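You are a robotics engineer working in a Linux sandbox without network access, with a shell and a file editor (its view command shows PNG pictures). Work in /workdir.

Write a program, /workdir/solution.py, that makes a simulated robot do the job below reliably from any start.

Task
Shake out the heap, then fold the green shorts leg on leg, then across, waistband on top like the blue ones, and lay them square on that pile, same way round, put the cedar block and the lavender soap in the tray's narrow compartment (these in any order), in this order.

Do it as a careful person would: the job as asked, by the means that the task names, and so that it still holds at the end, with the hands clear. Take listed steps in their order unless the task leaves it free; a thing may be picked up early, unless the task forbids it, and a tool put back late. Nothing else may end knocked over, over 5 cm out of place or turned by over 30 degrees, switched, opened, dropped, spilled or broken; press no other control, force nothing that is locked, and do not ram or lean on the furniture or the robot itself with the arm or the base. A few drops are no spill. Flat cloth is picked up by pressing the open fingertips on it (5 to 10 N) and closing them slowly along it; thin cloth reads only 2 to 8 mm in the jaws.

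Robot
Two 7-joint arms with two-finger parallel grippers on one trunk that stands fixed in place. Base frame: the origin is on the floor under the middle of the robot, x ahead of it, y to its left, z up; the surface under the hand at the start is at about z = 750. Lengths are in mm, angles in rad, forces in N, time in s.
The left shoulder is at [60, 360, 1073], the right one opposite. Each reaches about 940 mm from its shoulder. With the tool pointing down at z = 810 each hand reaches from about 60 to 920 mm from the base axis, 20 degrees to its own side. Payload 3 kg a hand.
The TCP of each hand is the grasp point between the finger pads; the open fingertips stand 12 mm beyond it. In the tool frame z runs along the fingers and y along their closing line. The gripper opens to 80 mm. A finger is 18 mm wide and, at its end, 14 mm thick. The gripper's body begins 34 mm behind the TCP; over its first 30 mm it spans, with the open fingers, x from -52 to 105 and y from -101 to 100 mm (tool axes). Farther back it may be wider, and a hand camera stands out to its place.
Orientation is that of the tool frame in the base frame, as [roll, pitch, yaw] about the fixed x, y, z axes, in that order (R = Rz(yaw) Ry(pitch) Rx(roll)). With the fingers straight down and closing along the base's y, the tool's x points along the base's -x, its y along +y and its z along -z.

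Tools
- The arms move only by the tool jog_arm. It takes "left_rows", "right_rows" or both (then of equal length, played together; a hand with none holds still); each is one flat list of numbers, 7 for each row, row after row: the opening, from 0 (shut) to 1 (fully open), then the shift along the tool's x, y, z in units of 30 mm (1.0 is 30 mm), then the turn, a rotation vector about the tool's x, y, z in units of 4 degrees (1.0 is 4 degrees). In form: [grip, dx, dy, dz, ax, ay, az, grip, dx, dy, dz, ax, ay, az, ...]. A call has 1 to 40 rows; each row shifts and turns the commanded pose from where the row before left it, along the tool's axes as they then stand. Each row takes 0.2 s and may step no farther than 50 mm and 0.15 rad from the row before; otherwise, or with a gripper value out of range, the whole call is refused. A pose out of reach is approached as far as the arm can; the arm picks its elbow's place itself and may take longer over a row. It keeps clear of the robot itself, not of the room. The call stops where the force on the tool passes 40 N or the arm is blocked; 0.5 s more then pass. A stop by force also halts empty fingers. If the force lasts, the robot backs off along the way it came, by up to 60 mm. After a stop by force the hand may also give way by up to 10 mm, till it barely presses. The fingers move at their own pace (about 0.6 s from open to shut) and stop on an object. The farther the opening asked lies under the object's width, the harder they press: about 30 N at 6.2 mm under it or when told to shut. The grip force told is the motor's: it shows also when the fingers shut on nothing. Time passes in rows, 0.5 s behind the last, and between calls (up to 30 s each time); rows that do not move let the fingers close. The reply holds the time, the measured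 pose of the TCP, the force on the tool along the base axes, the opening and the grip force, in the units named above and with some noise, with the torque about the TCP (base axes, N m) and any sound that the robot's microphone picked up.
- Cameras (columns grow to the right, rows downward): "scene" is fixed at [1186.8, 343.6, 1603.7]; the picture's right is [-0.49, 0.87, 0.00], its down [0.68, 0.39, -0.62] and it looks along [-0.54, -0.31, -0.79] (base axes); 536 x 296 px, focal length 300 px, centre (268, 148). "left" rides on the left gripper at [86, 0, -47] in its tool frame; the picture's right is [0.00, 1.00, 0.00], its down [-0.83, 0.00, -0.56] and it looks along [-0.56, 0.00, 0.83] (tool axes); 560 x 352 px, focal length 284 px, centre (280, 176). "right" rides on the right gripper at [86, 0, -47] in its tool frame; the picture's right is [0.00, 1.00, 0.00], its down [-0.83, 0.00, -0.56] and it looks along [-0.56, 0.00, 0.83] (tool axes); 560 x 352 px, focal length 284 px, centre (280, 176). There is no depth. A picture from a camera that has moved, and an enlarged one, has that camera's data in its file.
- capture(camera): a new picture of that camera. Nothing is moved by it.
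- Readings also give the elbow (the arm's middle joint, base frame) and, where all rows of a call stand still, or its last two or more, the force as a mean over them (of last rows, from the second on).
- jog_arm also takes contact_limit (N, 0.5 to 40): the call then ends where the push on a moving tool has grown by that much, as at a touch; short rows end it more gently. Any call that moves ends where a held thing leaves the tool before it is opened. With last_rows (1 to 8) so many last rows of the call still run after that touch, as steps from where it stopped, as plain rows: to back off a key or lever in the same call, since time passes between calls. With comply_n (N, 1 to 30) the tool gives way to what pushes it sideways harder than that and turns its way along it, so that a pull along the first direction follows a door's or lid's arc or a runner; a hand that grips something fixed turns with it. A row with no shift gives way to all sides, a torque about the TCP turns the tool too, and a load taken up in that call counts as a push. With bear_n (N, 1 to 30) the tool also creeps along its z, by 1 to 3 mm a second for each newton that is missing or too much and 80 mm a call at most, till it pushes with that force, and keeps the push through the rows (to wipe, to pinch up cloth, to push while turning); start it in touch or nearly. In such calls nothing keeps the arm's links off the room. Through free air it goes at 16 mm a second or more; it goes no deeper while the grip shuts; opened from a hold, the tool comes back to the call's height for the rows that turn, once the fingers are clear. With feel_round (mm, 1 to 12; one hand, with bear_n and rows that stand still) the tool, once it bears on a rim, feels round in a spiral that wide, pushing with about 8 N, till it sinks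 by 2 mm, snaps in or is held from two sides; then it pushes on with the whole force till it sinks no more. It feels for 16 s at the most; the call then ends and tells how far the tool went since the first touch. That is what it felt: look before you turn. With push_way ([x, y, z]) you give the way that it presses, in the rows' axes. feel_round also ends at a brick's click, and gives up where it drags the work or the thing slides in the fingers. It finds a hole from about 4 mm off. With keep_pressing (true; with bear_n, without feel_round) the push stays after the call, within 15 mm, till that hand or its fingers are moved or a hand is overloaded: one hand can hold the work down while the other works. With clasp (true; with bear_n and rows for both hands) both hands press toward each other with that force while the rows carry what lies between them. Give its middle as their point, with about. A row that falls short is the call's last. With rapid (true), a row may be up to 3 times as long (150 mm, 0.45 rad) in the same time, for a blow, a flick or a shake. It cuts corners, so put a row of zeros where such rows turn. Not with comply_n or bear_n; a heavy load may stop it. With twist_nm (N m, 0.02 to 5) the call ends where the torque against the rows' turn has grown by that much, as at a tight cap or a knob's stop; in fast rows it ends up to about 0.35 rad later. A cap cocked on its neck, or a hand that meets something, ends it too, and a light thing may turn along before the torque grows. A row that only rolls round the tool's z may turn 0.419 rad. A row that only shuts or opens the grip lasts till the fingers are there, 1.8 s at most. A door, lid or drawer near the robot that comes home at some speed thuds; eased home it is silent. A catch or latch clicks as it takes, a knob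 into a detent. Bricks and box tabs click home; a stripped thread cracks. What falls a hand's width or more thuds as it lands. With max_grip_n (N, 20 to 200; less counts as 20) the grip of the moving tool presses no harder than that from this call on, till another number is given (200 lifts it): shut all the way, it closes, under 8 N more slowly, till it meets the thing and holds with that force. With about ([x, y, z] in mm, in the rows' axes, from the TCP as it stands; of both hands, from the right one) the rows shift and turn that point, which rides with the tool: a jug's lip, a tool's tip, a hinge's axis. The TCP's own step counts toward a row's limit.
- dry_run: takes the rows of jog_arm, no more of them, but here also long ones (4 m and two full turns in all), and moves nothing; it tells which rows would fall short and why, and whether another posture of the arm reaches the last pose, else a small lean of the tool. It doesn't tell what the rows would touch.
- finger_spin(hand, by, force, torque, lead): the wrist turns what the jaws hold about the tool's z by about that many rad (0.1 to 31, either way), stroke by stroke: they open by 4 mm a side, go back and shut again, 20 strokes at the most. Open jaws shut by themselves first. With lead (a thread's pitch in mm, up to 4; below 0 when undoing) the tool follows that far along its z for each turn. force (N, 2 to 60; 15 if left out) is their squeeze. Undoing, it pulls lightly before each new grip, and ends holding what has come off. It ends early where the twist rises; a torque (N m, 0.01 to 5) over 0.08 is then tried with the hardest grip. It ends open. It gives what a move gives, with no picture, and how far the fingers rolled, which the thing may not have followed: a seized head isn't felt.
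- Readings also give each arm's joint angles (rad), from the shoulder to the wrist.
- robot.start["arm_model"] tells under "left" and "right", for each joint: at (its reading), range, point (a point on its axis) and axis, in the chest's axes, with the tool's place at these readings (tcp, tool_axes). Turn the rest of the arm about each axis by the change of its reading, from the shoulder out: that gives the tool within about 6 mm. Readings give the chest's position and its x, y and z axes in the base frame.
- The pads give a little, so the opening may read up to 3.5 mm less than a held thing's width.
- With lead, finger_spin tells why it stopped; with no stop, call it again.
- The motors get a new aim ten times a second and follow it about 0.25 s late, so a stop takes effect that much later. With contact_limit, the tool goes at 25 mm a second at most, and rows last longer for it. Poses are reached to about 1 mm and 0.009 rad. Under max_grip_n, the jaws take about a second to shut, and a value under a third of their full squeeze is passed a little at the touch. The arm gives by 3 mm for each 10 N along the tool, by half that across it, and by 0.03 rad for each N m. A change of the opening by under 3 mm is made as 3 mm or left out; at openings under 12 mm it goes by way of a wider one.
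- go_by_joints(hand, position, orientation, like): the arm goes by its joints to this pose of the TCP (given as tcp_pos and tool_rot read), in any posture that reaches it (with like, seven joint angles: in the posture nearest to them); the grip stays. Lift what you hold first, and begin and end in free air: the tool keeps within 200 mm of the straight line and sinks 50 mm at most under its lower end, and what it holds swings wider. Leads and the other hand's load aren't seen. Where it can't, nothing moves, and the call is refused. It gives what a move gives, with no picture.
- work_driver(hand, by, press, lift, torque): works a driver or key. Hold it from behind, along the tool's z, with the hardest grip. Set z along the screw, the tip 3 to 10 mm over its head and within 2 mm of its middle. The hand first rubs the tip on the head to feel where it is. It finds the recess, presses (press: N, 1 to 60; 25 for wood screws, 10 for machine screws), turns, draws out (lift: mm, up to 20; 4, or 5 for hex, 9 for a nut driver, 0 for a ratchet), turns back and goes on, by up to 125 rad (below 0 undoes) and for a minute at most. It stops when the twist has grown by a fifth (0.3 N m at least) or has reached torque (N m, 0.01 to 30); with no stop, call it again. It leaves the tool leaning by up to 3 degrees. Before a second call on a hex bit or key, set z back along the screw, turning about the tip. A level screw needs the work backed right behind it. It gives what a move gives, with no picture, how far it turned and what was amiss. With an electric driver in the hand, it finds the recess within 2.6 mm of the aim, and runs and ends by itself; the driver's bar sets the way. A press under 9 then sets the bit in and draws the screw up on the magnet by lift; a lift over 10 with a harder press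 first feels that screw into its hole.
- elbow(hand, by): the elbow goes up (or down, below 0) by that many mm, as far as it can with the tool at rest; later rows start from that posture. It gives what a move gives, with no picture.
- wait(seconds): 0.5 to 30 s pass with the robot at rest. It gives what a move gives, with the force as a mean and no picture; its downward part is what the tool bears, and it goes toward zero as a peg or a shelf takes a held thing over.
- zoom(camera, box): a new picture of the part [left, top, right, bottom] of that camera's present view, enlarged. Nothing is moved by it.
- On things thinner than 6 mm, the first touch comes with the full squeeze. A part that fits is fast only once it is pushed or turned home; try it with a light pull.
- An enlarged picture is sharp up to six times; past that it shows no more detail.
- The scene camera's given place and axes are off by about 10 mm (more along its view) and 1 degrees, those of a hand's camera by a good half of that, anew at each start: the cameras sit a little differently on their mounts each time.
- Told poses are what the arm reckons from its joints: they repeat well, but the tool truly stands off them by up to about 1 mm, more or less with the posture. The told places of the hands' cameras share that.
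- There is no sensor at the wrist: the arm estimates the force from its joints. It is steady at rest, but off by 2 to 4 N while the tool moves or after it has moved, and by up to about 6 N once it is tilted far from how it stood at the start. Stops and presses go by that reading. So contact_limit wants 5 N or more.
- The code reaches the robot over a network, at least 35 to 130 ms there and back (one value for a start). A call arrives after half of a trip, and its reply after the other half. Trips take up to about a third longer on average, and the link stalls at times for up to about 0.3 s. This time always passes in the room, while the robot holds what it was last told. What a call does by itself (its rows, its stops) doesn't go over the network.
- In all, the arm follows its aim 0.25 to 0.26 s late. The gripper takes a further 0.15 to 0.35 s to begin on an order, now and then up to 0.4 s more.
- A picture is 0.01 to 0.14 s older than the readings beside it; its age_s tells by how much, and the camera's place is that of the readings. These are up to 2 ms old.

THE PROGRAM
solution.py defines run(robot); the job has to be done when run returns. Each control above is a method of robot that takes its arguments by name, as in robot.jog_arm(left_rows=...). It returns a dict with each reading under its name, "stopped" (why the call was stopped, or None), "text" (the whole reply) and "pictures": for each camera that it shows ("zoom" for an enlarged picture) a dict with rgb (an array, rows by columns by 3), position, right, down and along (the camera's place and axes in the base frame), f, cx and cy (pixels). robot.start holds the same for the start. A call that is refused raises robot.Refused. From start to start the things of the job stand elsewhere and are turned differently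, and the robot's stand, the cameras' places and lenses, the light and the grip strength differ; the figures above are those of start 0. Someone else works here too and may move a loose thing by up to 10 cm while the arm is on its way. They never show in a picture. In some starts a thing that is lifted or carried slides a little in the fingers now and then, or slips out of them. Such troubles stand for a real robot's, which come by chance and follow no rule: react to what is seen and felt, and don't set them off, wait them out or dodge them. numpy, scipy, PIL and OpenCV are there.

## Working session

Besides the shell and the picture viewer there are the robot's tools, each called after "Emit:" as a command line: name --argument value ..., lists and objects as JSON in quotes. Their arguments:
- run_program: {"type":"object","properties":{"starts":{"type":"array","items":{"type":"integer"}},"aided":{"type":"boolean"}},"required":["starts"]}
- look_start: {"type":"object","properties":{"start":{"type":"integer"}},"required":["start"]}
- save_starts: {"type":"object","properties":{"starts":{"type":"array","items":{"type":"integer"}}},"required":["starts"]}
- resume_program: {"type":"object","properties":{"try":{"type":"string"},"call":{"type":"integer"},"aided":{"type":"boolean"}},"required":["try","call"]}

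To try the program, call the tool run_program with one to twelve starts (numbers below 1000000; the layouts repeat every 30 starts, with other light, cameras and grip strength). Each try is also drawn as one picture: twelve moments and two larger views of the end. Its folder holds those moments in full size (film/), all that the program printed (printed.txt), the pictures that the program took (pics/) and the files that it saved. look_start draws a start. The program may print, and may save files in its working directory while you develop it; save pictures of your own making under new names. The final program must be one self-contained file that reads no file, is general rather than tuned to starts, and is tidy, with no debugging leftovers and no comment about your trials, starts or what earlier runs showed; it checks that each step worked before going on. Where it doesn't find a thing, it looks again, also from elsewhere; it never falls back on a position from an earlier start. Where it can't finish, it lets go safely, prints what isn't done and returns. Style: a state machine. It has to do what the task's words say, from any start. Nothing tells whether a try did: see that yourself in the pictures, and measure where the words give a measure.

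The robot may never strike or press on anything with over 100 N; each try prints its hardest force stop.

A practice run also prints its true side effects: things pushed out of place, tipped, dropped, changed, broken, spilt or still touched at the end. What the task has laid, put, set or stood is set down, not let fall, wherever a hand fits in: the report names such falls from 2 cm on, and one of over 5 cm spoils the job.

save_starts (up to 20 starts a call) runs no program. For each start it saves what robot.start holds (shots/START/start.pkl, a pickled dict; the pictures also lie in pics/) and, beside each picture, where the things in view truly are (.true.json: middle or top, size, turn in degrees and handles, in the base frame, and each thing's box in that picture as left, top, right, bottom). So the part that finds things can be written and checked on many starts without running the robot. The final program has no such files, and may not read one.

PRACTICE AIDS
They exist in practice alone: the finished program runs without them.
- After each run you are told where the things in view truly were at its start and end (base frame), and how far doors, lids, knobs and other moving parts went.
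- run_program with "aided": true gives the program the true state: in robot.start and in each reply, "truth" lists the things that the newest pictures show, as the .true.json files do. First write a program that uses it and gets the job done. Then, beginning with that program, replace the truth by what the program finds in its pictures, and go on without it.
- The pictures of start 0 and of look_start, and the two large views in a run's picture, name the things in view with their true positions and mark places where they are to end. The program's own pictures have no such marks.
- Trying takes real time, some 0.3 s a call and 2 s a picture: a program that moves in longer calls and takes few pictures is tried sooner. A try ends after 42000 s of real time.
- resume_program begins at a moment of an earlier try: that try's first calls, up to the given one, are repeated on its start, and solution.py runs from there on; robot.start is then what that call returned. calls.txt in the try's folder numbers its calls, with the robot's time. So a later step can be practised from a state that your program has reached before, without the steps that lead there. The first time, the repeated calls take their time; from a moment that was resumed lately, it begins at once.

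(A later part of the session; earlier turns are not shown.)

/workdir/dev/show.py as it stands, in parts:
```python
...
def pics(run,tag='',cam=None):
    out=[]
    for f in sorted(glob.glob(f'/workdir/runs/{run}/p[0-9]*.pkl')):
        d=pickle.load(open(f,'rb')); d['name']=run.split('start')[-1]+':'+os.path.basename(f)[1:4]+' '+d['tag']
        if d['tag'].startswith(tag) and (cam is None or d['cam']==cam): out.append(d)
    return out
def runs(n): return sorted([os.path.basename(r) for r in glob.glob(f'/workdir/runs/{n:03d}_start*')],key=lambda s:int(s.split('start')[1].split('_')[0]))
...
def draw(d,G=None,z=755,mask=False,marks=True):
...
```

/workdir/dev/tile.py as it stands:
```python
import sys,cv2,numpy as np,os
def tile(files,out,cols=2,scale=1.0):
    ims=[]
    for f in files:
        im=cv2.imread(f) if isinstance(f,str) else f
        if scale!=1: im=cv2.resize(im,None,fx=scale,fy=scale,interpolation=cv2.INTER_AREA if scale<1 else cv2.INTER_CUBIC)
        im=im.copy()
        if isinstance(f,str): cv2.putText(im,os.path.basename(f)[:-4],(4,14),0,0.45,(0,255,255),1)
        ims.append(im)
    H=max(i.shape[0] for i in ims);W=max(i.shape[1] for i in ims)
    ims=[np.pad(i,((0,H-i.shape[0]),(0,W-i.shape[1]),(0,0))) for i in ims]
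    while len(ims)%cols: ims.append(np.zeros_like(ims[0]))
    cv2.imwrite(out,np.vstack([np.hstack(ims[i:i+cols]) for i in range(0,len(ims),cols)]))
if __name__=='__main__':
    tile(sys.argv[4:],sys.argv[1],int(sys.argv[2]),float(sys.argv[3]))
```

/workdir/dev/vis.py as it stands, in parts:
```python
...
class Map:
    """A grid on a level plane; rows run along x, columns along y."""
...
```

View /workdir/dev/v.png

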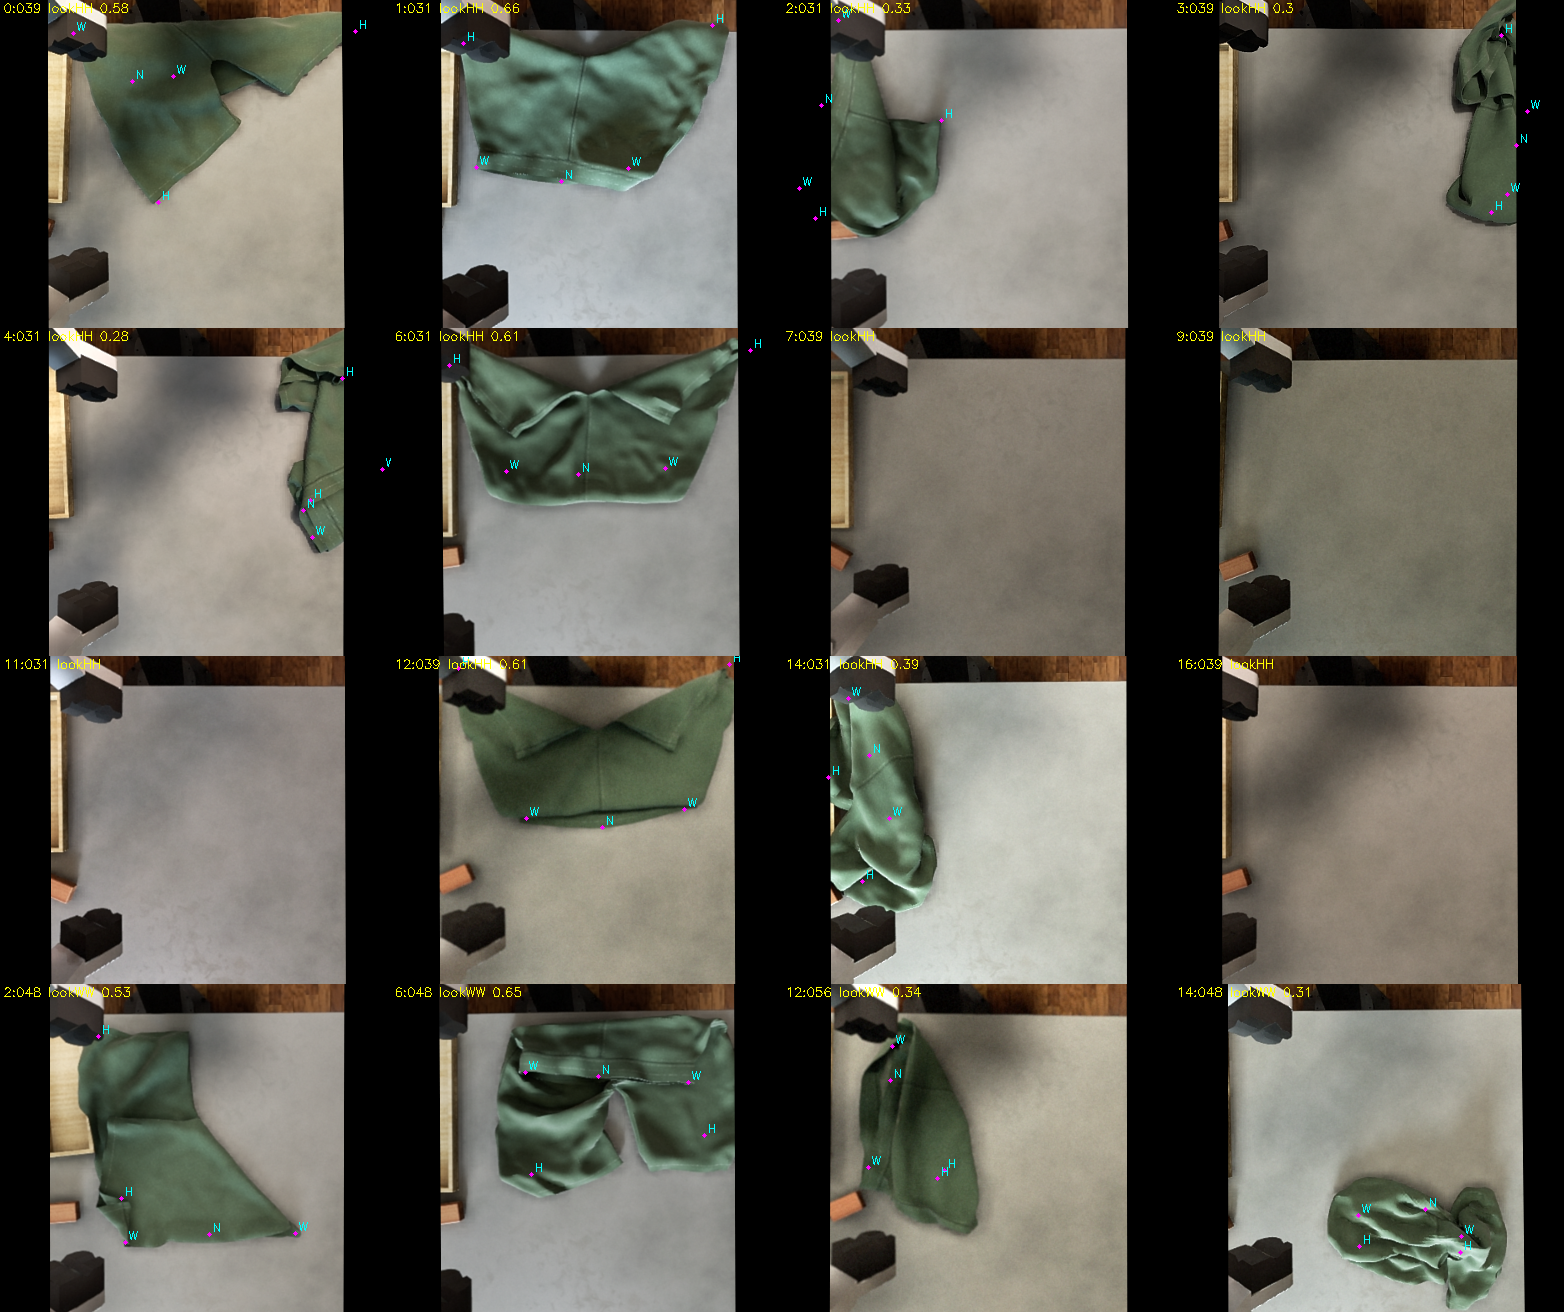

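```bash
cd /workdir; python3 - <<'E'
exec(open('/workdir/dev/show.py').read())
G=Map(300,800,-260,360,2.0); ims=[]
for r in runs(6):
    for t in ('hand1','hand2','hand3'):
        d=pics(r,t)
        if d: ims.append(draw(d[0],G))
tile(ims,'/workdir/dev/v.png',5)
E
```

```text
(no output)
```

View /workdir/dev/v.png

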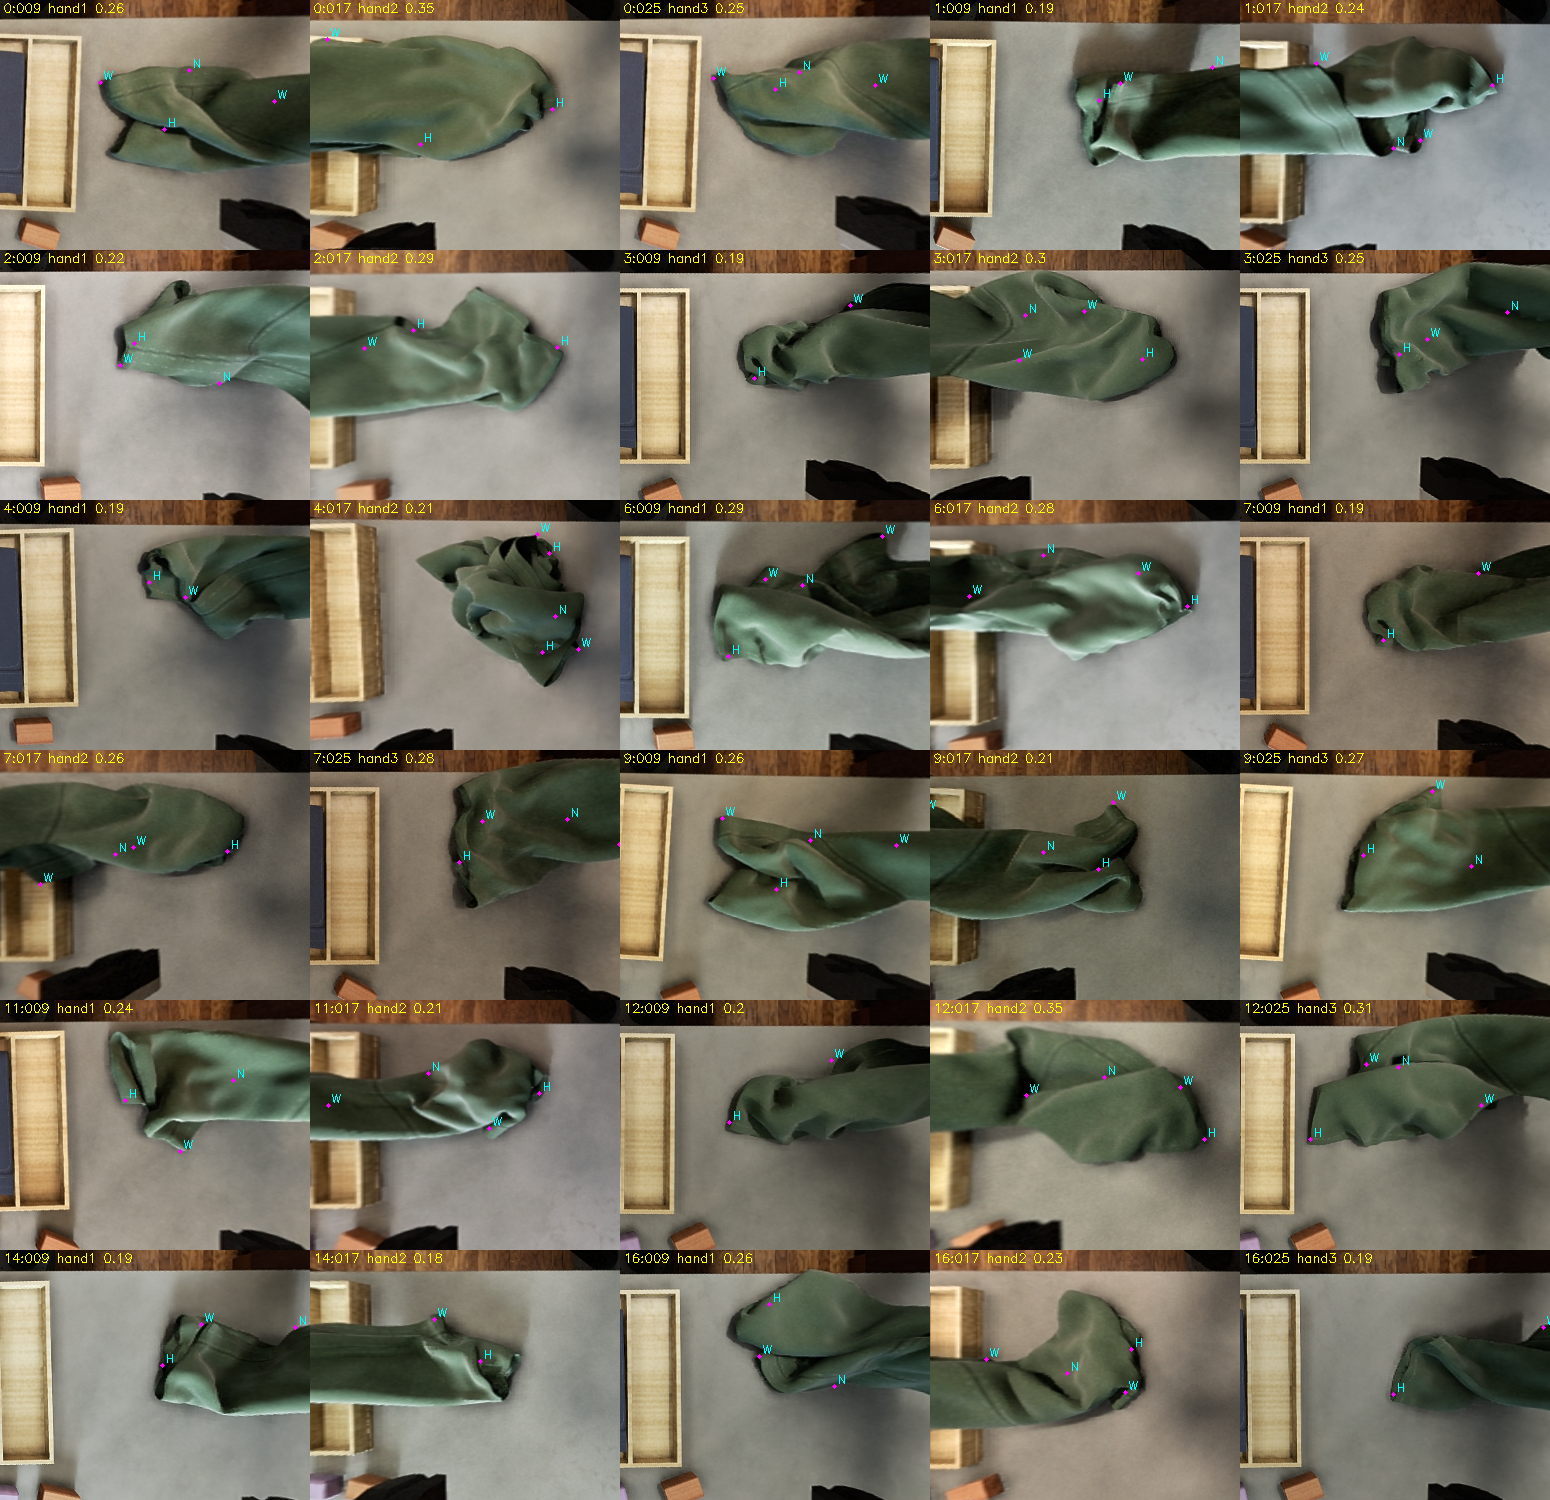

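```bash
cd /workdir; python3 - <<'E'
exec(open('/workdir/dev/show.py').read())
ims=[]
for r,t,i in (('006_start1','lookHH',3),('006_start12','lookHH',2),('006_start0','lookHH',3),('006_start2','lookWW',3),('006_start6','lookWW',2),('006_start12','lookHH',3)):
    d=pics(r,t,'left')[i]; ims.append(draw(d))
tile(ims,'/workdir/dev/v.png',2,1.4)
E
grep "r\] HH" runs/006_start6/log.txt | cut -c1-200;grep "r\] WW" runs/006_start6/log.txt | cut -c1-200; grep "r\] WW" runs/006_start12/log.txt | cut -c1-260
```

```text
[21 64.3s 1694r] HH L(759 471 1287) g3.8 f(-0 -2 -2) R(762 -128 1288) g5.2 f(1 3 -0) | 787 -140 1238 / 755 496 1292 / 774 307 864 / 801 -32 900 / 805 142 877 0.16 1295.0 
[22 67.8s 1793r] HH L(759 471 1288) g3.8 f(1 -2 -2) R(761 -127 1288) g3.9 f(2 1 -1) | 785 -140 1237 / 756 497 1293 / 631 318 885 / 643 -34 919 / 633 135 899 0.33 1295.0 
[24 71.9s 1916r] HH L(349 471 819) g3.8 f(2 -2 -0) R(350 -130 820) g3.8 f(2 2 1) | 379 -145 781 / 346 498 823 / 588 323 753 / 595 -28 751 / 601 132 751 0.58 827.0 
[25 73.3s 1946r] HH L(349 471 819) g64.3 f(1 -1 0) R(350 -130 820) g64.3 f(1 1 1) | 370 -141 774 / 344 491 782 / 588 323 753 / 595 -28 751 / 601 132 751 0.61 794.0 
[34 80.6s 1965r] WW L(601 378 1048) g80.0 f(1 -0 -0) R(501 -328 1100) g80.0 f(2 -0 -1) | 370 -141 774 / 344 491 782 / 588 323 753 / 595 -28 751 / 601 132 751 0.61 794.0 
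[35 83.0s 1967r] WW L(582 295 864) g55.9 f(1 -3 0) R(589 0 864) g55.9 f(-1 -0 1) | 370 -141 774 / 344 491 782 / 588 323 753 / 595 -28 751 / 601 132 751 0.61 794.0 
[36 84.9s 1995r] WW L(582 296 769) g55.9 f(1 -3 3) R(588 -0 769) g55.9 f(2 -0 0) | 370 -141 774 / 345 491 782 / 588 324 751 / 593 -28 751 / 601 132 751 0.61 794.0 
[37 98.0s 2338r] WW L(582 295 769) g5.8 f(-1 -1 7) R(589 1 767) g8.7 f(2 -1 7) | 374 -139 770 / 346 487 781 / 580 322 751 / 579 -31 751 / 597 131 751 0.57 794.0 
[38 100.6s 2400r] WW L(716 342 1298) g3.1 f(0 -13 -2) R(713 16 1296) g8.2 f(1 12 0) | 691 42 909 / 657 440 955 / 769 350 1171 / 736 17 1191 / 764 160 1190 0.17 1300.0 
[39 104.1s 2474r] WW L(716 342 1298) g3.1 f(0 -13 -1) R(713 16 1296) g8.2 f(1 13 -1) | 583 43 938 / 621 424 961 / 751 352 1165 / 722 19 1189 / 756 160 1186 0.26 1299.0 
[41 109.5s 2605r] WW L(379 347 784) g3.1 f(2 -5 0) R(379 12 783) g1.6 f(2 4 1) | 698 27 754 / 612 410 751 / 497 367 770 / 468 15 764 / 487 172 775 0.64 797.0 
[42 111.2s 2639r] WW L(380 348 783) g64.5 f(-0 -2 1) R(378 12 782) g63.8 f(-0 -1 -0) | 698 28 754 / 612 410 751 / 500 368 768 / 477 16 762 / 489 175 771 0.65 790.0 
[42 100.2s 2550r] WW L(600 378 1047) g80.1 f(-2 -1 2) R(501 -329 1098) g79.5 f(1 -0 2) | 302 -137 748 / 290 472 741 / 617 366 754 / 636 16 751 / 656 185 753 0.61 785.0 
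[43 102.0s 2552r] WW L(615 335 865) g56.1 f(-2 -0 1) R(630 46 864) g55.5 f(1 -1 2) | 302 -137 748 / 290 472 741 / 617 366 754 / 636 16 751 / 656 185 753 0.61 785.0 
[44 103.2s 2564r] WW L(615 335 770) g56.1 f(-2 -0 4) R(631 46 770) g55.5 f(-0 -1 4) | 303 -137 749 / 290 472 741 / 617 366 753 / 636 13 751 / 655 184 753 0.6 784.0 
[45 111.2s 2770r] WW L(616 335 770) g7.2 f(-2 -0 7) R(632 45 771) g8.7 f(2 -2 7) | 311 -129 756 / 293 459 745 / 637 370 752 / 649 17 753 / 660 180 752 0.59 781.0 
[46 112.6s 2800r] WW L(628 336 924) g0.0 f(-2 -1 1) R(642 42 924) g4.2 f(1 -1 1) | 391 -125 765 / 321 402 771 / 665 314 757 / 667 34 894 / 677 148 836 0.49 925.0 stopped in row 4 (left hand): the held thing left the tool; the commanded pose is now the measured
[47 115.9s 2861r] WW L(628 338 924) g0.0 f(-2 -1 1) R(642 42 924) g4.2 f(1 -2 0) | 391 -125 765 / 321 402 771 / 667 303 759 / 664 38 893 / 675 140 824 0.48 925.0 
[49 123.6s 3011r] WW L(380 349 786) g0.0 f(-1 1 0) R(380 12 785) g3.3 f(2 -1 3) | 685 79 775 / 706 60 754 / 677 -73 790 / 416 -2 775 / 499 -25 803 0.32 819.0 
[50 125.2s 3045r] WW L(380 349 786) g63.6 f(-1 1 0) R(380 12 784) g63.9 f(-0 0 0) | 687 79 776 / 706 60 754 / 679 -76 787 / 434 -19 790 / 502 -26 800 0.34 818.0 
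```

View /workdir/dev/v.png

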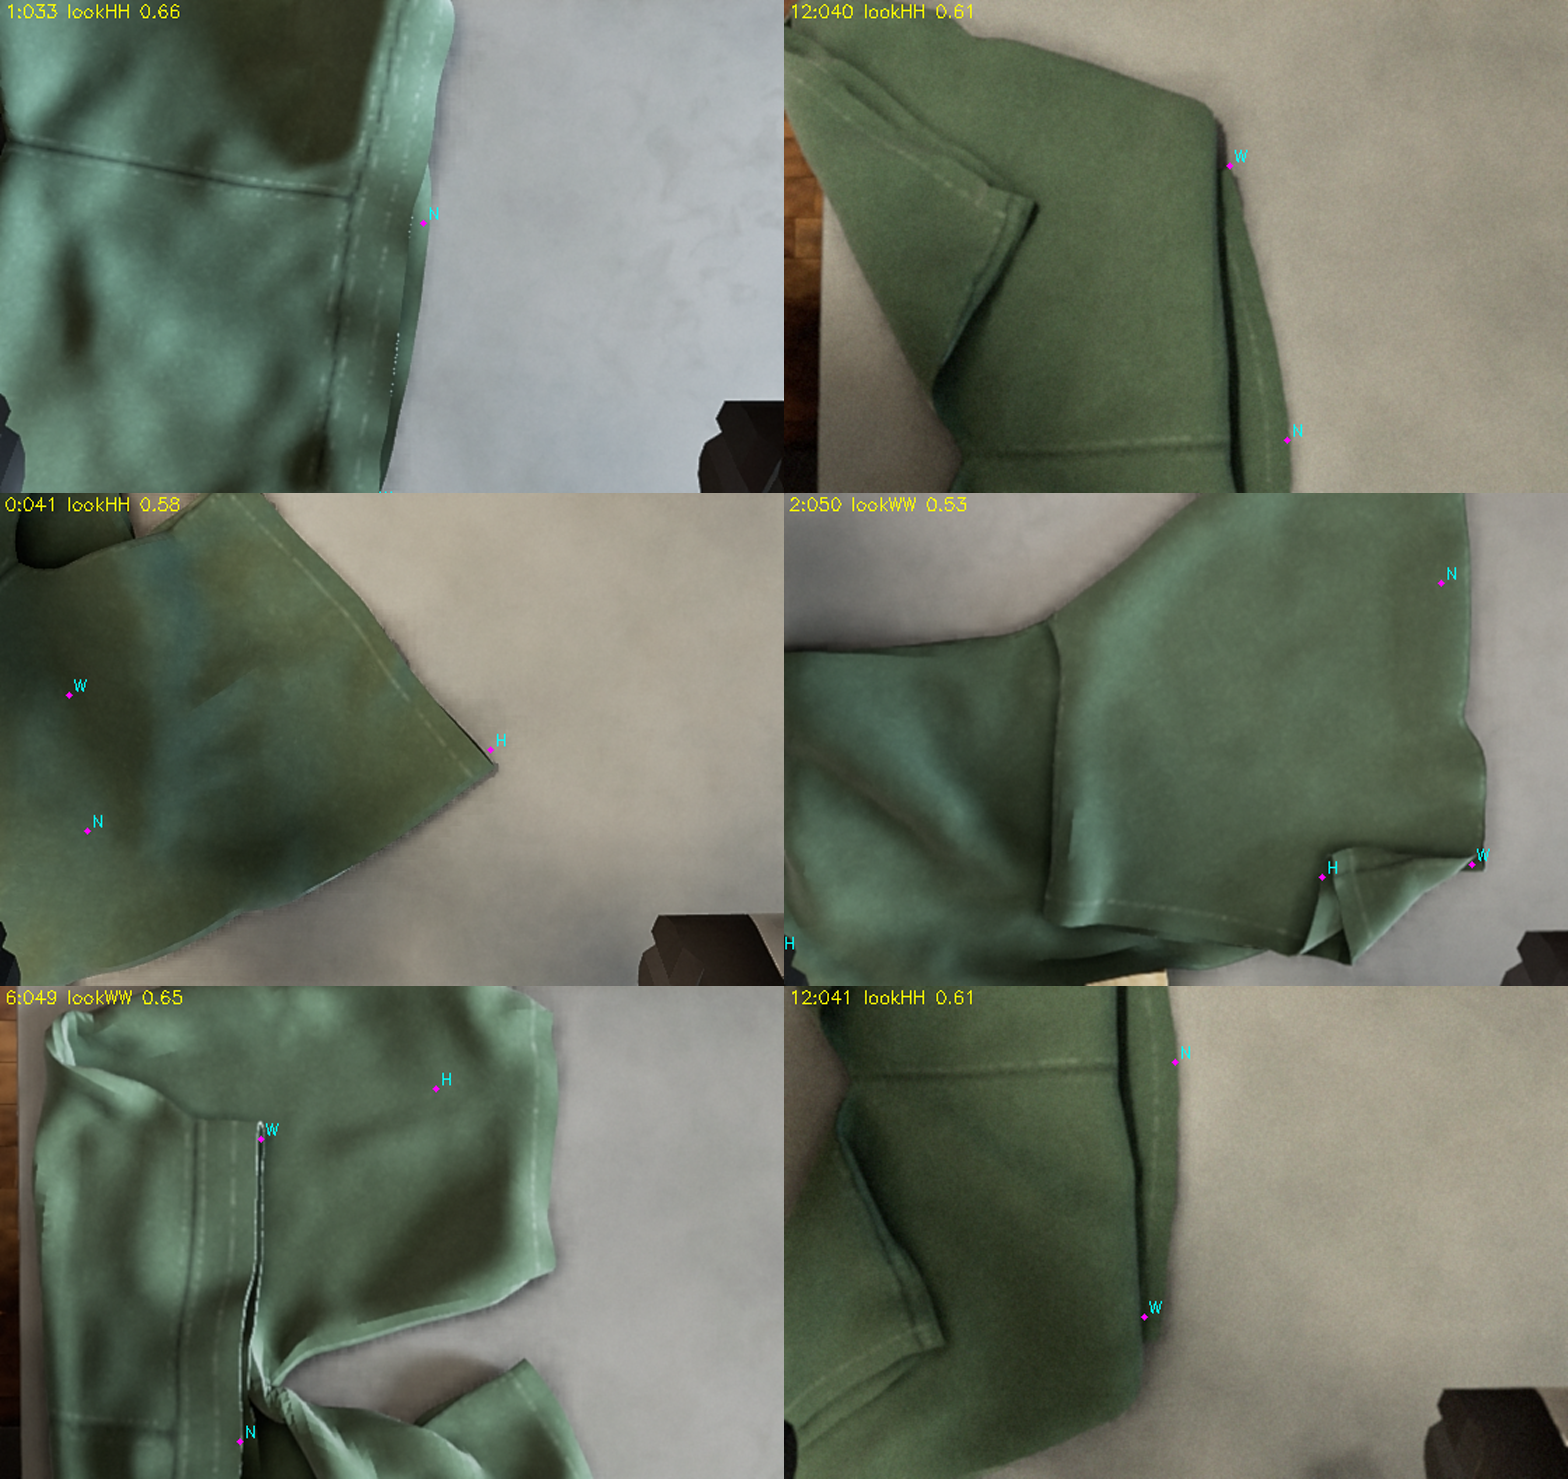

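```bash
cd /workdir; ls -la . dev runs | head -80; cat dev/core.py
```

```text
.:
total 52
drwxr-xr-x  8 agent agent  4096 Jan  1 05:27 .
drwxr-xr-x 22 root  root   4096 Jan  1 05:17 ..
drwxr-xr-x  2 agent agent  4096 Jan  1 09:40 __pycache__
drwxr-xr-x  2 agent agent  4096 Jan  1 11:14 dev
drwxr-xr-x  2 agent agent  4096 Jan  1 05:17 pics
drwxr-xr-x 20 agent agent  4096 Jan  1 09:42 runs
drwxr-xr-x 32 agent agent  4096 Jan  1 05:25 shots
-rw-r--r--  1 agent agent 19184 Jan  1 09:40 solution.py
drwxr-xr-x  3 agent agent  4096 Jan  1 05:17 start0

dev:
total 10144
drwxr-xr-x 2 agent agent    4096 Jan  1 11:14 .
drwxr-xr-x 8 agent agent    4096 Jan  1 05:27 ..
-rw-r--r-- 1 agent agent    1288 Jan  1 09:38 col.py
-rw-r--r-- 1 agent agent   10303 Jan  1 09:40 core.py
-rw-r--r-- 1 agent agent    1407 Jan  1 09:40 dbg.py
-rw-r--r-- 1 agent agent    1715 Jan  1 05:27 e1.py
-rw-r--r-- 1 agent agent    1912 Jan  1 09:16 e2.py
-rw-r--r-- 1 agent agent    4953 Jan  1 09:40 e3.py
-rw-r--r-- 1 agent agent    5476 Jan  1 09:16 lib0.py
-rw-r--r-- 1 agent agent 2580459 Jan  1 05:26 m0.png
-rw-r--r-- 1 agent agent 2504783 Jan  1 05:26 m1.png
-rw-r--r-- 1 agent agent 2603226 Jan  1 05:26 m2.png
-rwxr-xr-x 1 agent agent      83 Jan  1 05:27 mk.sh
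-rw-r--r-- 1 agent agent    5359 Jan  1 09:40 mock.py
-rw-r--r-- 1 agent agent     552 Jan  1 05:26 mont.py
-rw-r--r-- 1 agent agent    1492 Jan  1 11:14 show.py
-rw-r--r-- 1 agent agent    1091 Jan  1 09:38 t.py
-rw-r--r-- 1 agent agent     648 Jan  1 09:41 t2.py
-rw-r--r-- 1 agent agent     805 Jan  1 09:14 tile.py
-rw-r--r-- 1 agent agent 2601731 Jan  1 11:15 v.png
-rw-r--r-- 1 agent agent    2521 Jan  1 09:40 vis.py

runs:
total 80
drwxr-xr-x 20 agent agent 4096 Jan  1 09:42 .
drwxr-xr-x  8 agent agent 4096 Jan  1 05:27 ..
drwxr-xr-x  3 agent agent 4096 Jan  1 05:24 002_start1
drwxr-xr-x  4 agent agent 4096 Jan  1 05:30 004_start0
drwxr-xr-x  4 agent agent 4096 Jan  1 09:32 005_start0
drwxr-xr-x  4 agent agent 4096 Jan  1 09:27 005_start1
drwxr-xr-x  4 agent agent 4096 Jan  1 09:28 005_start2
drwxr-xr-x  4 agent agent 4096 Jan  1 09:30 005_start3
drwxr-xr-x  4 agent agent 4096 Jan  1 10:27 006_start0
drwxr-xr-x  4 agent agent 4096 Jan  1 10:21 006_start1
drwxr-xr-x  4 agent agent 4096 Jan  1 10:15 006_start11
drwxr-xr-x  4 agent agent 4096 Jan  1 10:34 006_start12
drwxr-xr-x  4 agent agent 4096 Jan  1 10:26 006_start14
drwxr-xr-x  4 agent agent 4096 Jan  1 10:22 006_start16
drwxr-xr-x  4 agent agent 4096 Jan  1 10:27 006_start2
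drwxr-xr-x  4 agent agent 4096 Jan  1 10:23 006_start3
drwxr-xr-x  4 agent agent 4096 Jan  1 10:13 006_start4
drwxr-xr-x  4 agent agent 4096 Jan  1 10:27 006_start6
drwxr-xr-x  4 agent agent 4096 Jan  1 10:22 006_start7
drwxr-xr-x  4 agent agent 4096 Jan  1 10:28 006_start9
import cv2
import numpy as np
from scipy import ndimage, optimize
from scipy.spatial.transform import Rotation

HANDS = ("left", "right")
SIDE = {"left": 1.0, "right": -1.0}
OTHER = {"left": "right", "right": "left"}
SHOULDER = {"left": np.array([60.0, 360.0, 1073.0]), "right": np.array([60.0, -360.0, 1073.0])}
TABLE_Z = 750.0
TIP = 12.0                 # the fingertips stand this far beyond the TCP
WRIST_BACK = 207.0         # from the TCP back to the wrist, along the tool
WRIST_OFFSET = 88.0        # from the tool's axis to the wrist's centre
WRIST_REACH = 695.0        # shoulder to wrist centre, with a margin
CAMERA_AT = np.array([86.0, 0.0, -47.0])
CAMERA_AXES = np.array([[0.0, 1.0, 0.0], [-0.8268, 0.0, -0.5625], [-0.5625, 0.0, 0.8268]]).T
UP = np.array([0.0, 0.0, 1.0])


# ---------------------------------------------------------------- geometry

def unit(v):
    v = np.asarray(v, float)
    return v / max(np.linalg.norm(v), 1e-9)


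def heading(v):
    return float(np.degrees(np.arctan2(v[1], v[0])))


def direction(degrees):
    return np.array([np.cos(np.radians(degrees)), np.sin(np.radians(degrees))])


def wrap(degrees, period=360.0):
    return (degrees + period / 2) % period - period / 2


def left_of(v):
    return np.array([-v[1], v[0]])


def at(xy, z):
    return np.array([xy[0], xy[1], z], float)


def turn(axis, degrees):
    return Rotation.from_rotvec(unit(axis) * np.radians(degrees)).as_matrix()


def down(yaw):
    """Fingers down. At yaw 0 they close along y and the camera is on the robot's side."""
    return turn(UP, yaw) @ np.diag([-1.0, 1.0, -1.0])


def tip_toward(rot, way, degrees):
    """Swings the fingers toward a level direction."""
    return turn([way[1], -way[0], 0.0], degrees) @ rot


def wrist_state(hand, pos, rot):
    """Distance from the shoulder to the wrist's centre, and the roll of the last joint."""
    back = SHOULDER[hand] - (pos - WRIST_BACK * rot[:, 2])
    inward = unit(back - rot[:, 2] * (back @ rot[:, 2]))
    roll = np.degrees(np.arctan2(-np.cross(inward, rot[:, 0]) @ rot[:, 2], inward @ rot[:, 0]))
    return np.linalg.norm(back - WRIST_OFFSET * inward), wrap(SIDE[hand] * roll + 45.0) - 45.0


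def within_reach(hand, pos, rot):
    """The orientation, leaned outward just as far as it takes to reach the position."""
    outward = unit((pos - SHOULDER[hand])[:2])
    best = None
    for lean in np.arange(0.0, 71.0, 1.0):
        leaned = tip_toward(rot, outward, lean)
        stretch = wrist_state(hand, pos, leaned)[0]
        if stretch <= WRIST_REACH:
            return leaned
        if best is None or stretch < best[0]:
            best = stretch, leaned
    return best[1]


def camera_pose(eye, target, yaw):
    """Tool pose that puts a hand's camera at the eye, looking at the target."""
    along = unit(np.asarray(target, float) - eye)
    right = at(direction(yaw + 90.0), 0.0)
    right = unit(right - along * (right @ along))
    rot = np.stack([right, np.cross(along, right), along], 1) @ CAMERA_AXES.T
    rot = Rotation.from_matrix(rot).as_matrix()
    return np.asarray(eye, float) - rot @ CAMERA_AT, rot


def project(pic, points):
    rel = np.asarray(points, float) - pic["position"]
    depth = np.maximum(rel @ pic["along"], 1.0)
    return np.stack([pic["cx"] + pic["f"] * (rel @ pic["right"]) / depth,
                     pic["cy"] + pic["f"] * (rel @ pic["down"]) / depth], -1)


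def unproject(pic, pixels, z):
    pixels = np.asarray(pixels, float)
    ray = ((pixels[..., :1] - pic["cx"]) * pic["right"]
           + (pixels[..., 1:] - pic["cy"]) * pic["down"]) / pic["f"] + pic["along"]
    return pic["position"] + ray * ((z - pic["position"][2]) / ray[..., 2:])


# ---------------------------------------------------------------- the arms

class Way:
    """A waypoint of one hand. What is left out stays as it was."""

    def __init__(self, pos=None, yaw=None, tilt=None, grip=None):
        self.pos, self.yaw, self.tilt, self.grip = pos, yaw, tilt, grip


def tilt_toward(way, degrees):
    """A tilt: the level vector toward which the fingers swing, as long as the angle."""
    return unit(way[:2]) * degrees


def orientation(yaw, tilt):
    angle = np.linalg.norm(tilt)
    return tip_toward(down(yaw), tilt, angle) if angle > 1e-6 else down(yaw)


def yaw_and_tilt(hand, pos, rot):
    """Splits an orientation into a tilt and the yaw on the wrist's own side of its limits."""
    angle = np.degrees(np.arccos(np.clip(-rot[2, 2], -1.0, 1.0)))
    tilt = tilt_toward(rot[:2, 2], angle)
    upright = tip_toward(rot, tilt, -angle) if angle > 1e-6 else rot
    return wrist_yaw(hand, pos, heading(-upright[:2, 0])), tilt


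def wrist_yaw(hand, pos, yaw):
    middle = heading(pos - SHOULDER[hand]) - 45.0 * SIDE[hand]
    return middle + wrap(yaw - middle)


class Arms:
    """Both arms, moved through waypoints in the base frame."""

    def __init__(self, robot):
        self.robot = robot
        self.last = robot.start
        self.grip = {h: self.gap(h) / 80.0 if self.gap(h) > 15.0 else 0.0 for h in HANDS}
        self.grip = {h: min(g, 1.0) for h, g in self.grip.items()}
        self.aim = {h: (self.pos(h), self.rot(h)) for h in HANDS}
        self.wish = {h: yaw_and_tilt(h, *self.aim[h]) for h in HANDS}

    def pos(self, hand):
        return np.array(self.last[hand + "_tcp_pos"], float)

    def rot(self, hand):
        return Rotation.from_euler("xyz", self.last[hand + "_tool_rot"]).as_matrix()

    def gap(self, hand):
        return float(self.last[hand + "_finger_gap"])

    def force(self, hand):
        return np.array(self.last[hand + "_force"], float)

    def call(self, name, **arguments):
        reply = getattr(self.robot, name)(**arguments)
        if "left_tcp_pos" in reply:
            self.last = reply
        return reply

    def picture(self, camera):
        return self.call("capture", camera=camera)["pictures"][camera]

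    def zoom(self, camera, box):
        return self.call("zoom", camera=camera, box=[int(v) for v in box])["pictures"]["zoom"]

    def rows(self, hand, track):
        pos, rot = self.aim[hand]
        rows = []
        for next_pos, next_rot, grip in track:
            shift = rot.T @ (next_pos - pos) / 30.0
            spin = Rotation.from_matrix(rot.T @ next_rot).as_rotvec() / np.radians(4.0)
            rows += [float(v) for v in (grip, *shift, *spin)]
            pos, rot = next_pos, next_rot
        return rows

    def play(self, tracks, **options):
        """Plays tracks of (position, orientation, grip). True if all hands got to their ends."""
        length = len(next(iter(tracks.values())))
        for first in range(0, length, 40):
            parts = {h: track[first:first + 40] for h, track in tracks.items()}
            reply = self.call("jog_arm", **{h + "_rows": self.rows(h, p) for h, p in parts.items()},
                              **options)
            arrived = not reply["stopped"]
            for hand, part in parts.items():
                pos, rot, self.grip[hand] = part[-1]
                there = (np.linalg.norm(self.pos(hand) - pos) < 12.0
                         and Rotation.from_matrix(rot.T @ self.rot(hand)).magnitude() < 0.08)
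                if there and not reply["stopped"] and "bear_n" not in options:
                    self.aim[hand] = pos, rot
                else:
                    self.aim[hand] = self.pos(hand), self.rot(hand)
                    if not there and "bear_n" not in options:
                        self.wish[hand] = yaw_and_tilt(hand, *self.aim[hand])
                        arrived = False
            if not arrived:
                return False
        return True

    def plan(self, ways, step, spin):
        state = {h: (self.aim[h][0], *self.wish[h], self.grip[h]) for h in ways}
        tracks = {h: [] for h in ways}
        for leg in zip(*ways.values()):
            goal = {h: tuple(old if new is None else new for old, new in
                             zip(state[h], (w.pos, w.yaw, w.tilt, w.grip))) for h, w in zip(ways, leg)}
            before = {h: tracks[h][-1][1] if tracks[h] else self.aim[h][1] for h in ways}
            count = max(max(np.linalg.norm(np.asarray(goal[h][0]) - state[h][0]) / step,
                            np.hypot(goal[h][1] - state[h][1],
                                     np.linalg.norm(goal[h][2] - state[h][2])) / spin)
                        for h in ways)
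            count = max(int(np.ceil(count - 1e-6)), 1)
            samples = {h: [self.sample(h, state[h], goal[h], (i + 1) / count) for i in range(count)]
                       for h in ways}
            for i in range(count):
                swing = max(np.degrees(Rotation.from_matrix(before[h].T @ samples[h][i][1]).magnitude())
                            for h in ways)
                pieces = max(int(np.ceil(swing / (spin + 0.3))), 1)
                for h in ways:
                    start = tracks[h][-1][0] if tracks[h] else self.aim[h][0]
                    pos, rot, grip = samples[h][i]
                    twist = Rotation.from_matrix(before[h].T @ rot).as_rotvec()
                    tracks[h] += [(start + (pos - start) * t,
                                   before[h] @ Rotation.from_rotvec(twist * t).as_matrix(), grip)
                                  for t in np.arange(1, pieces + 1) / pieces]
                    before[h] = rot
            state = goal
        for h in ways:
            self.wish[h] = state[h][1], np.asarray(state[h][2], float)
        return tracks

    @staticmethod
    def sample(hand, start, goal, t):
        pos, yaw, tilt = (a + (np.asarray(b, float) - a) * t for a, b in zip(start[:3], goal[:3]))
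        return pos, within_reach(hand, pos, orientation(yaw, tilt)), goal[3]

    def move(self, ways, step=48.0, hold=0, **options):
        """Moves the named hands together, each through its own list of waypoints."""
        ways = {h: w if isinstance(w, list) else [w] for h, w in ways.items()}
        longest = max(len(w) for w in ways.values())
        ways = {h: w + [Way()] * (longest - len(w)) for h, w in ways.items()}
        if step > 49.0:
            options["rapid"] = True
        tracks = self.plan(ways, step, 17.0 if step > 49.0 else 8.0)
        return self.play({h: t + t[-1:] * hold for h, t in tracks.items()}, **options)
```

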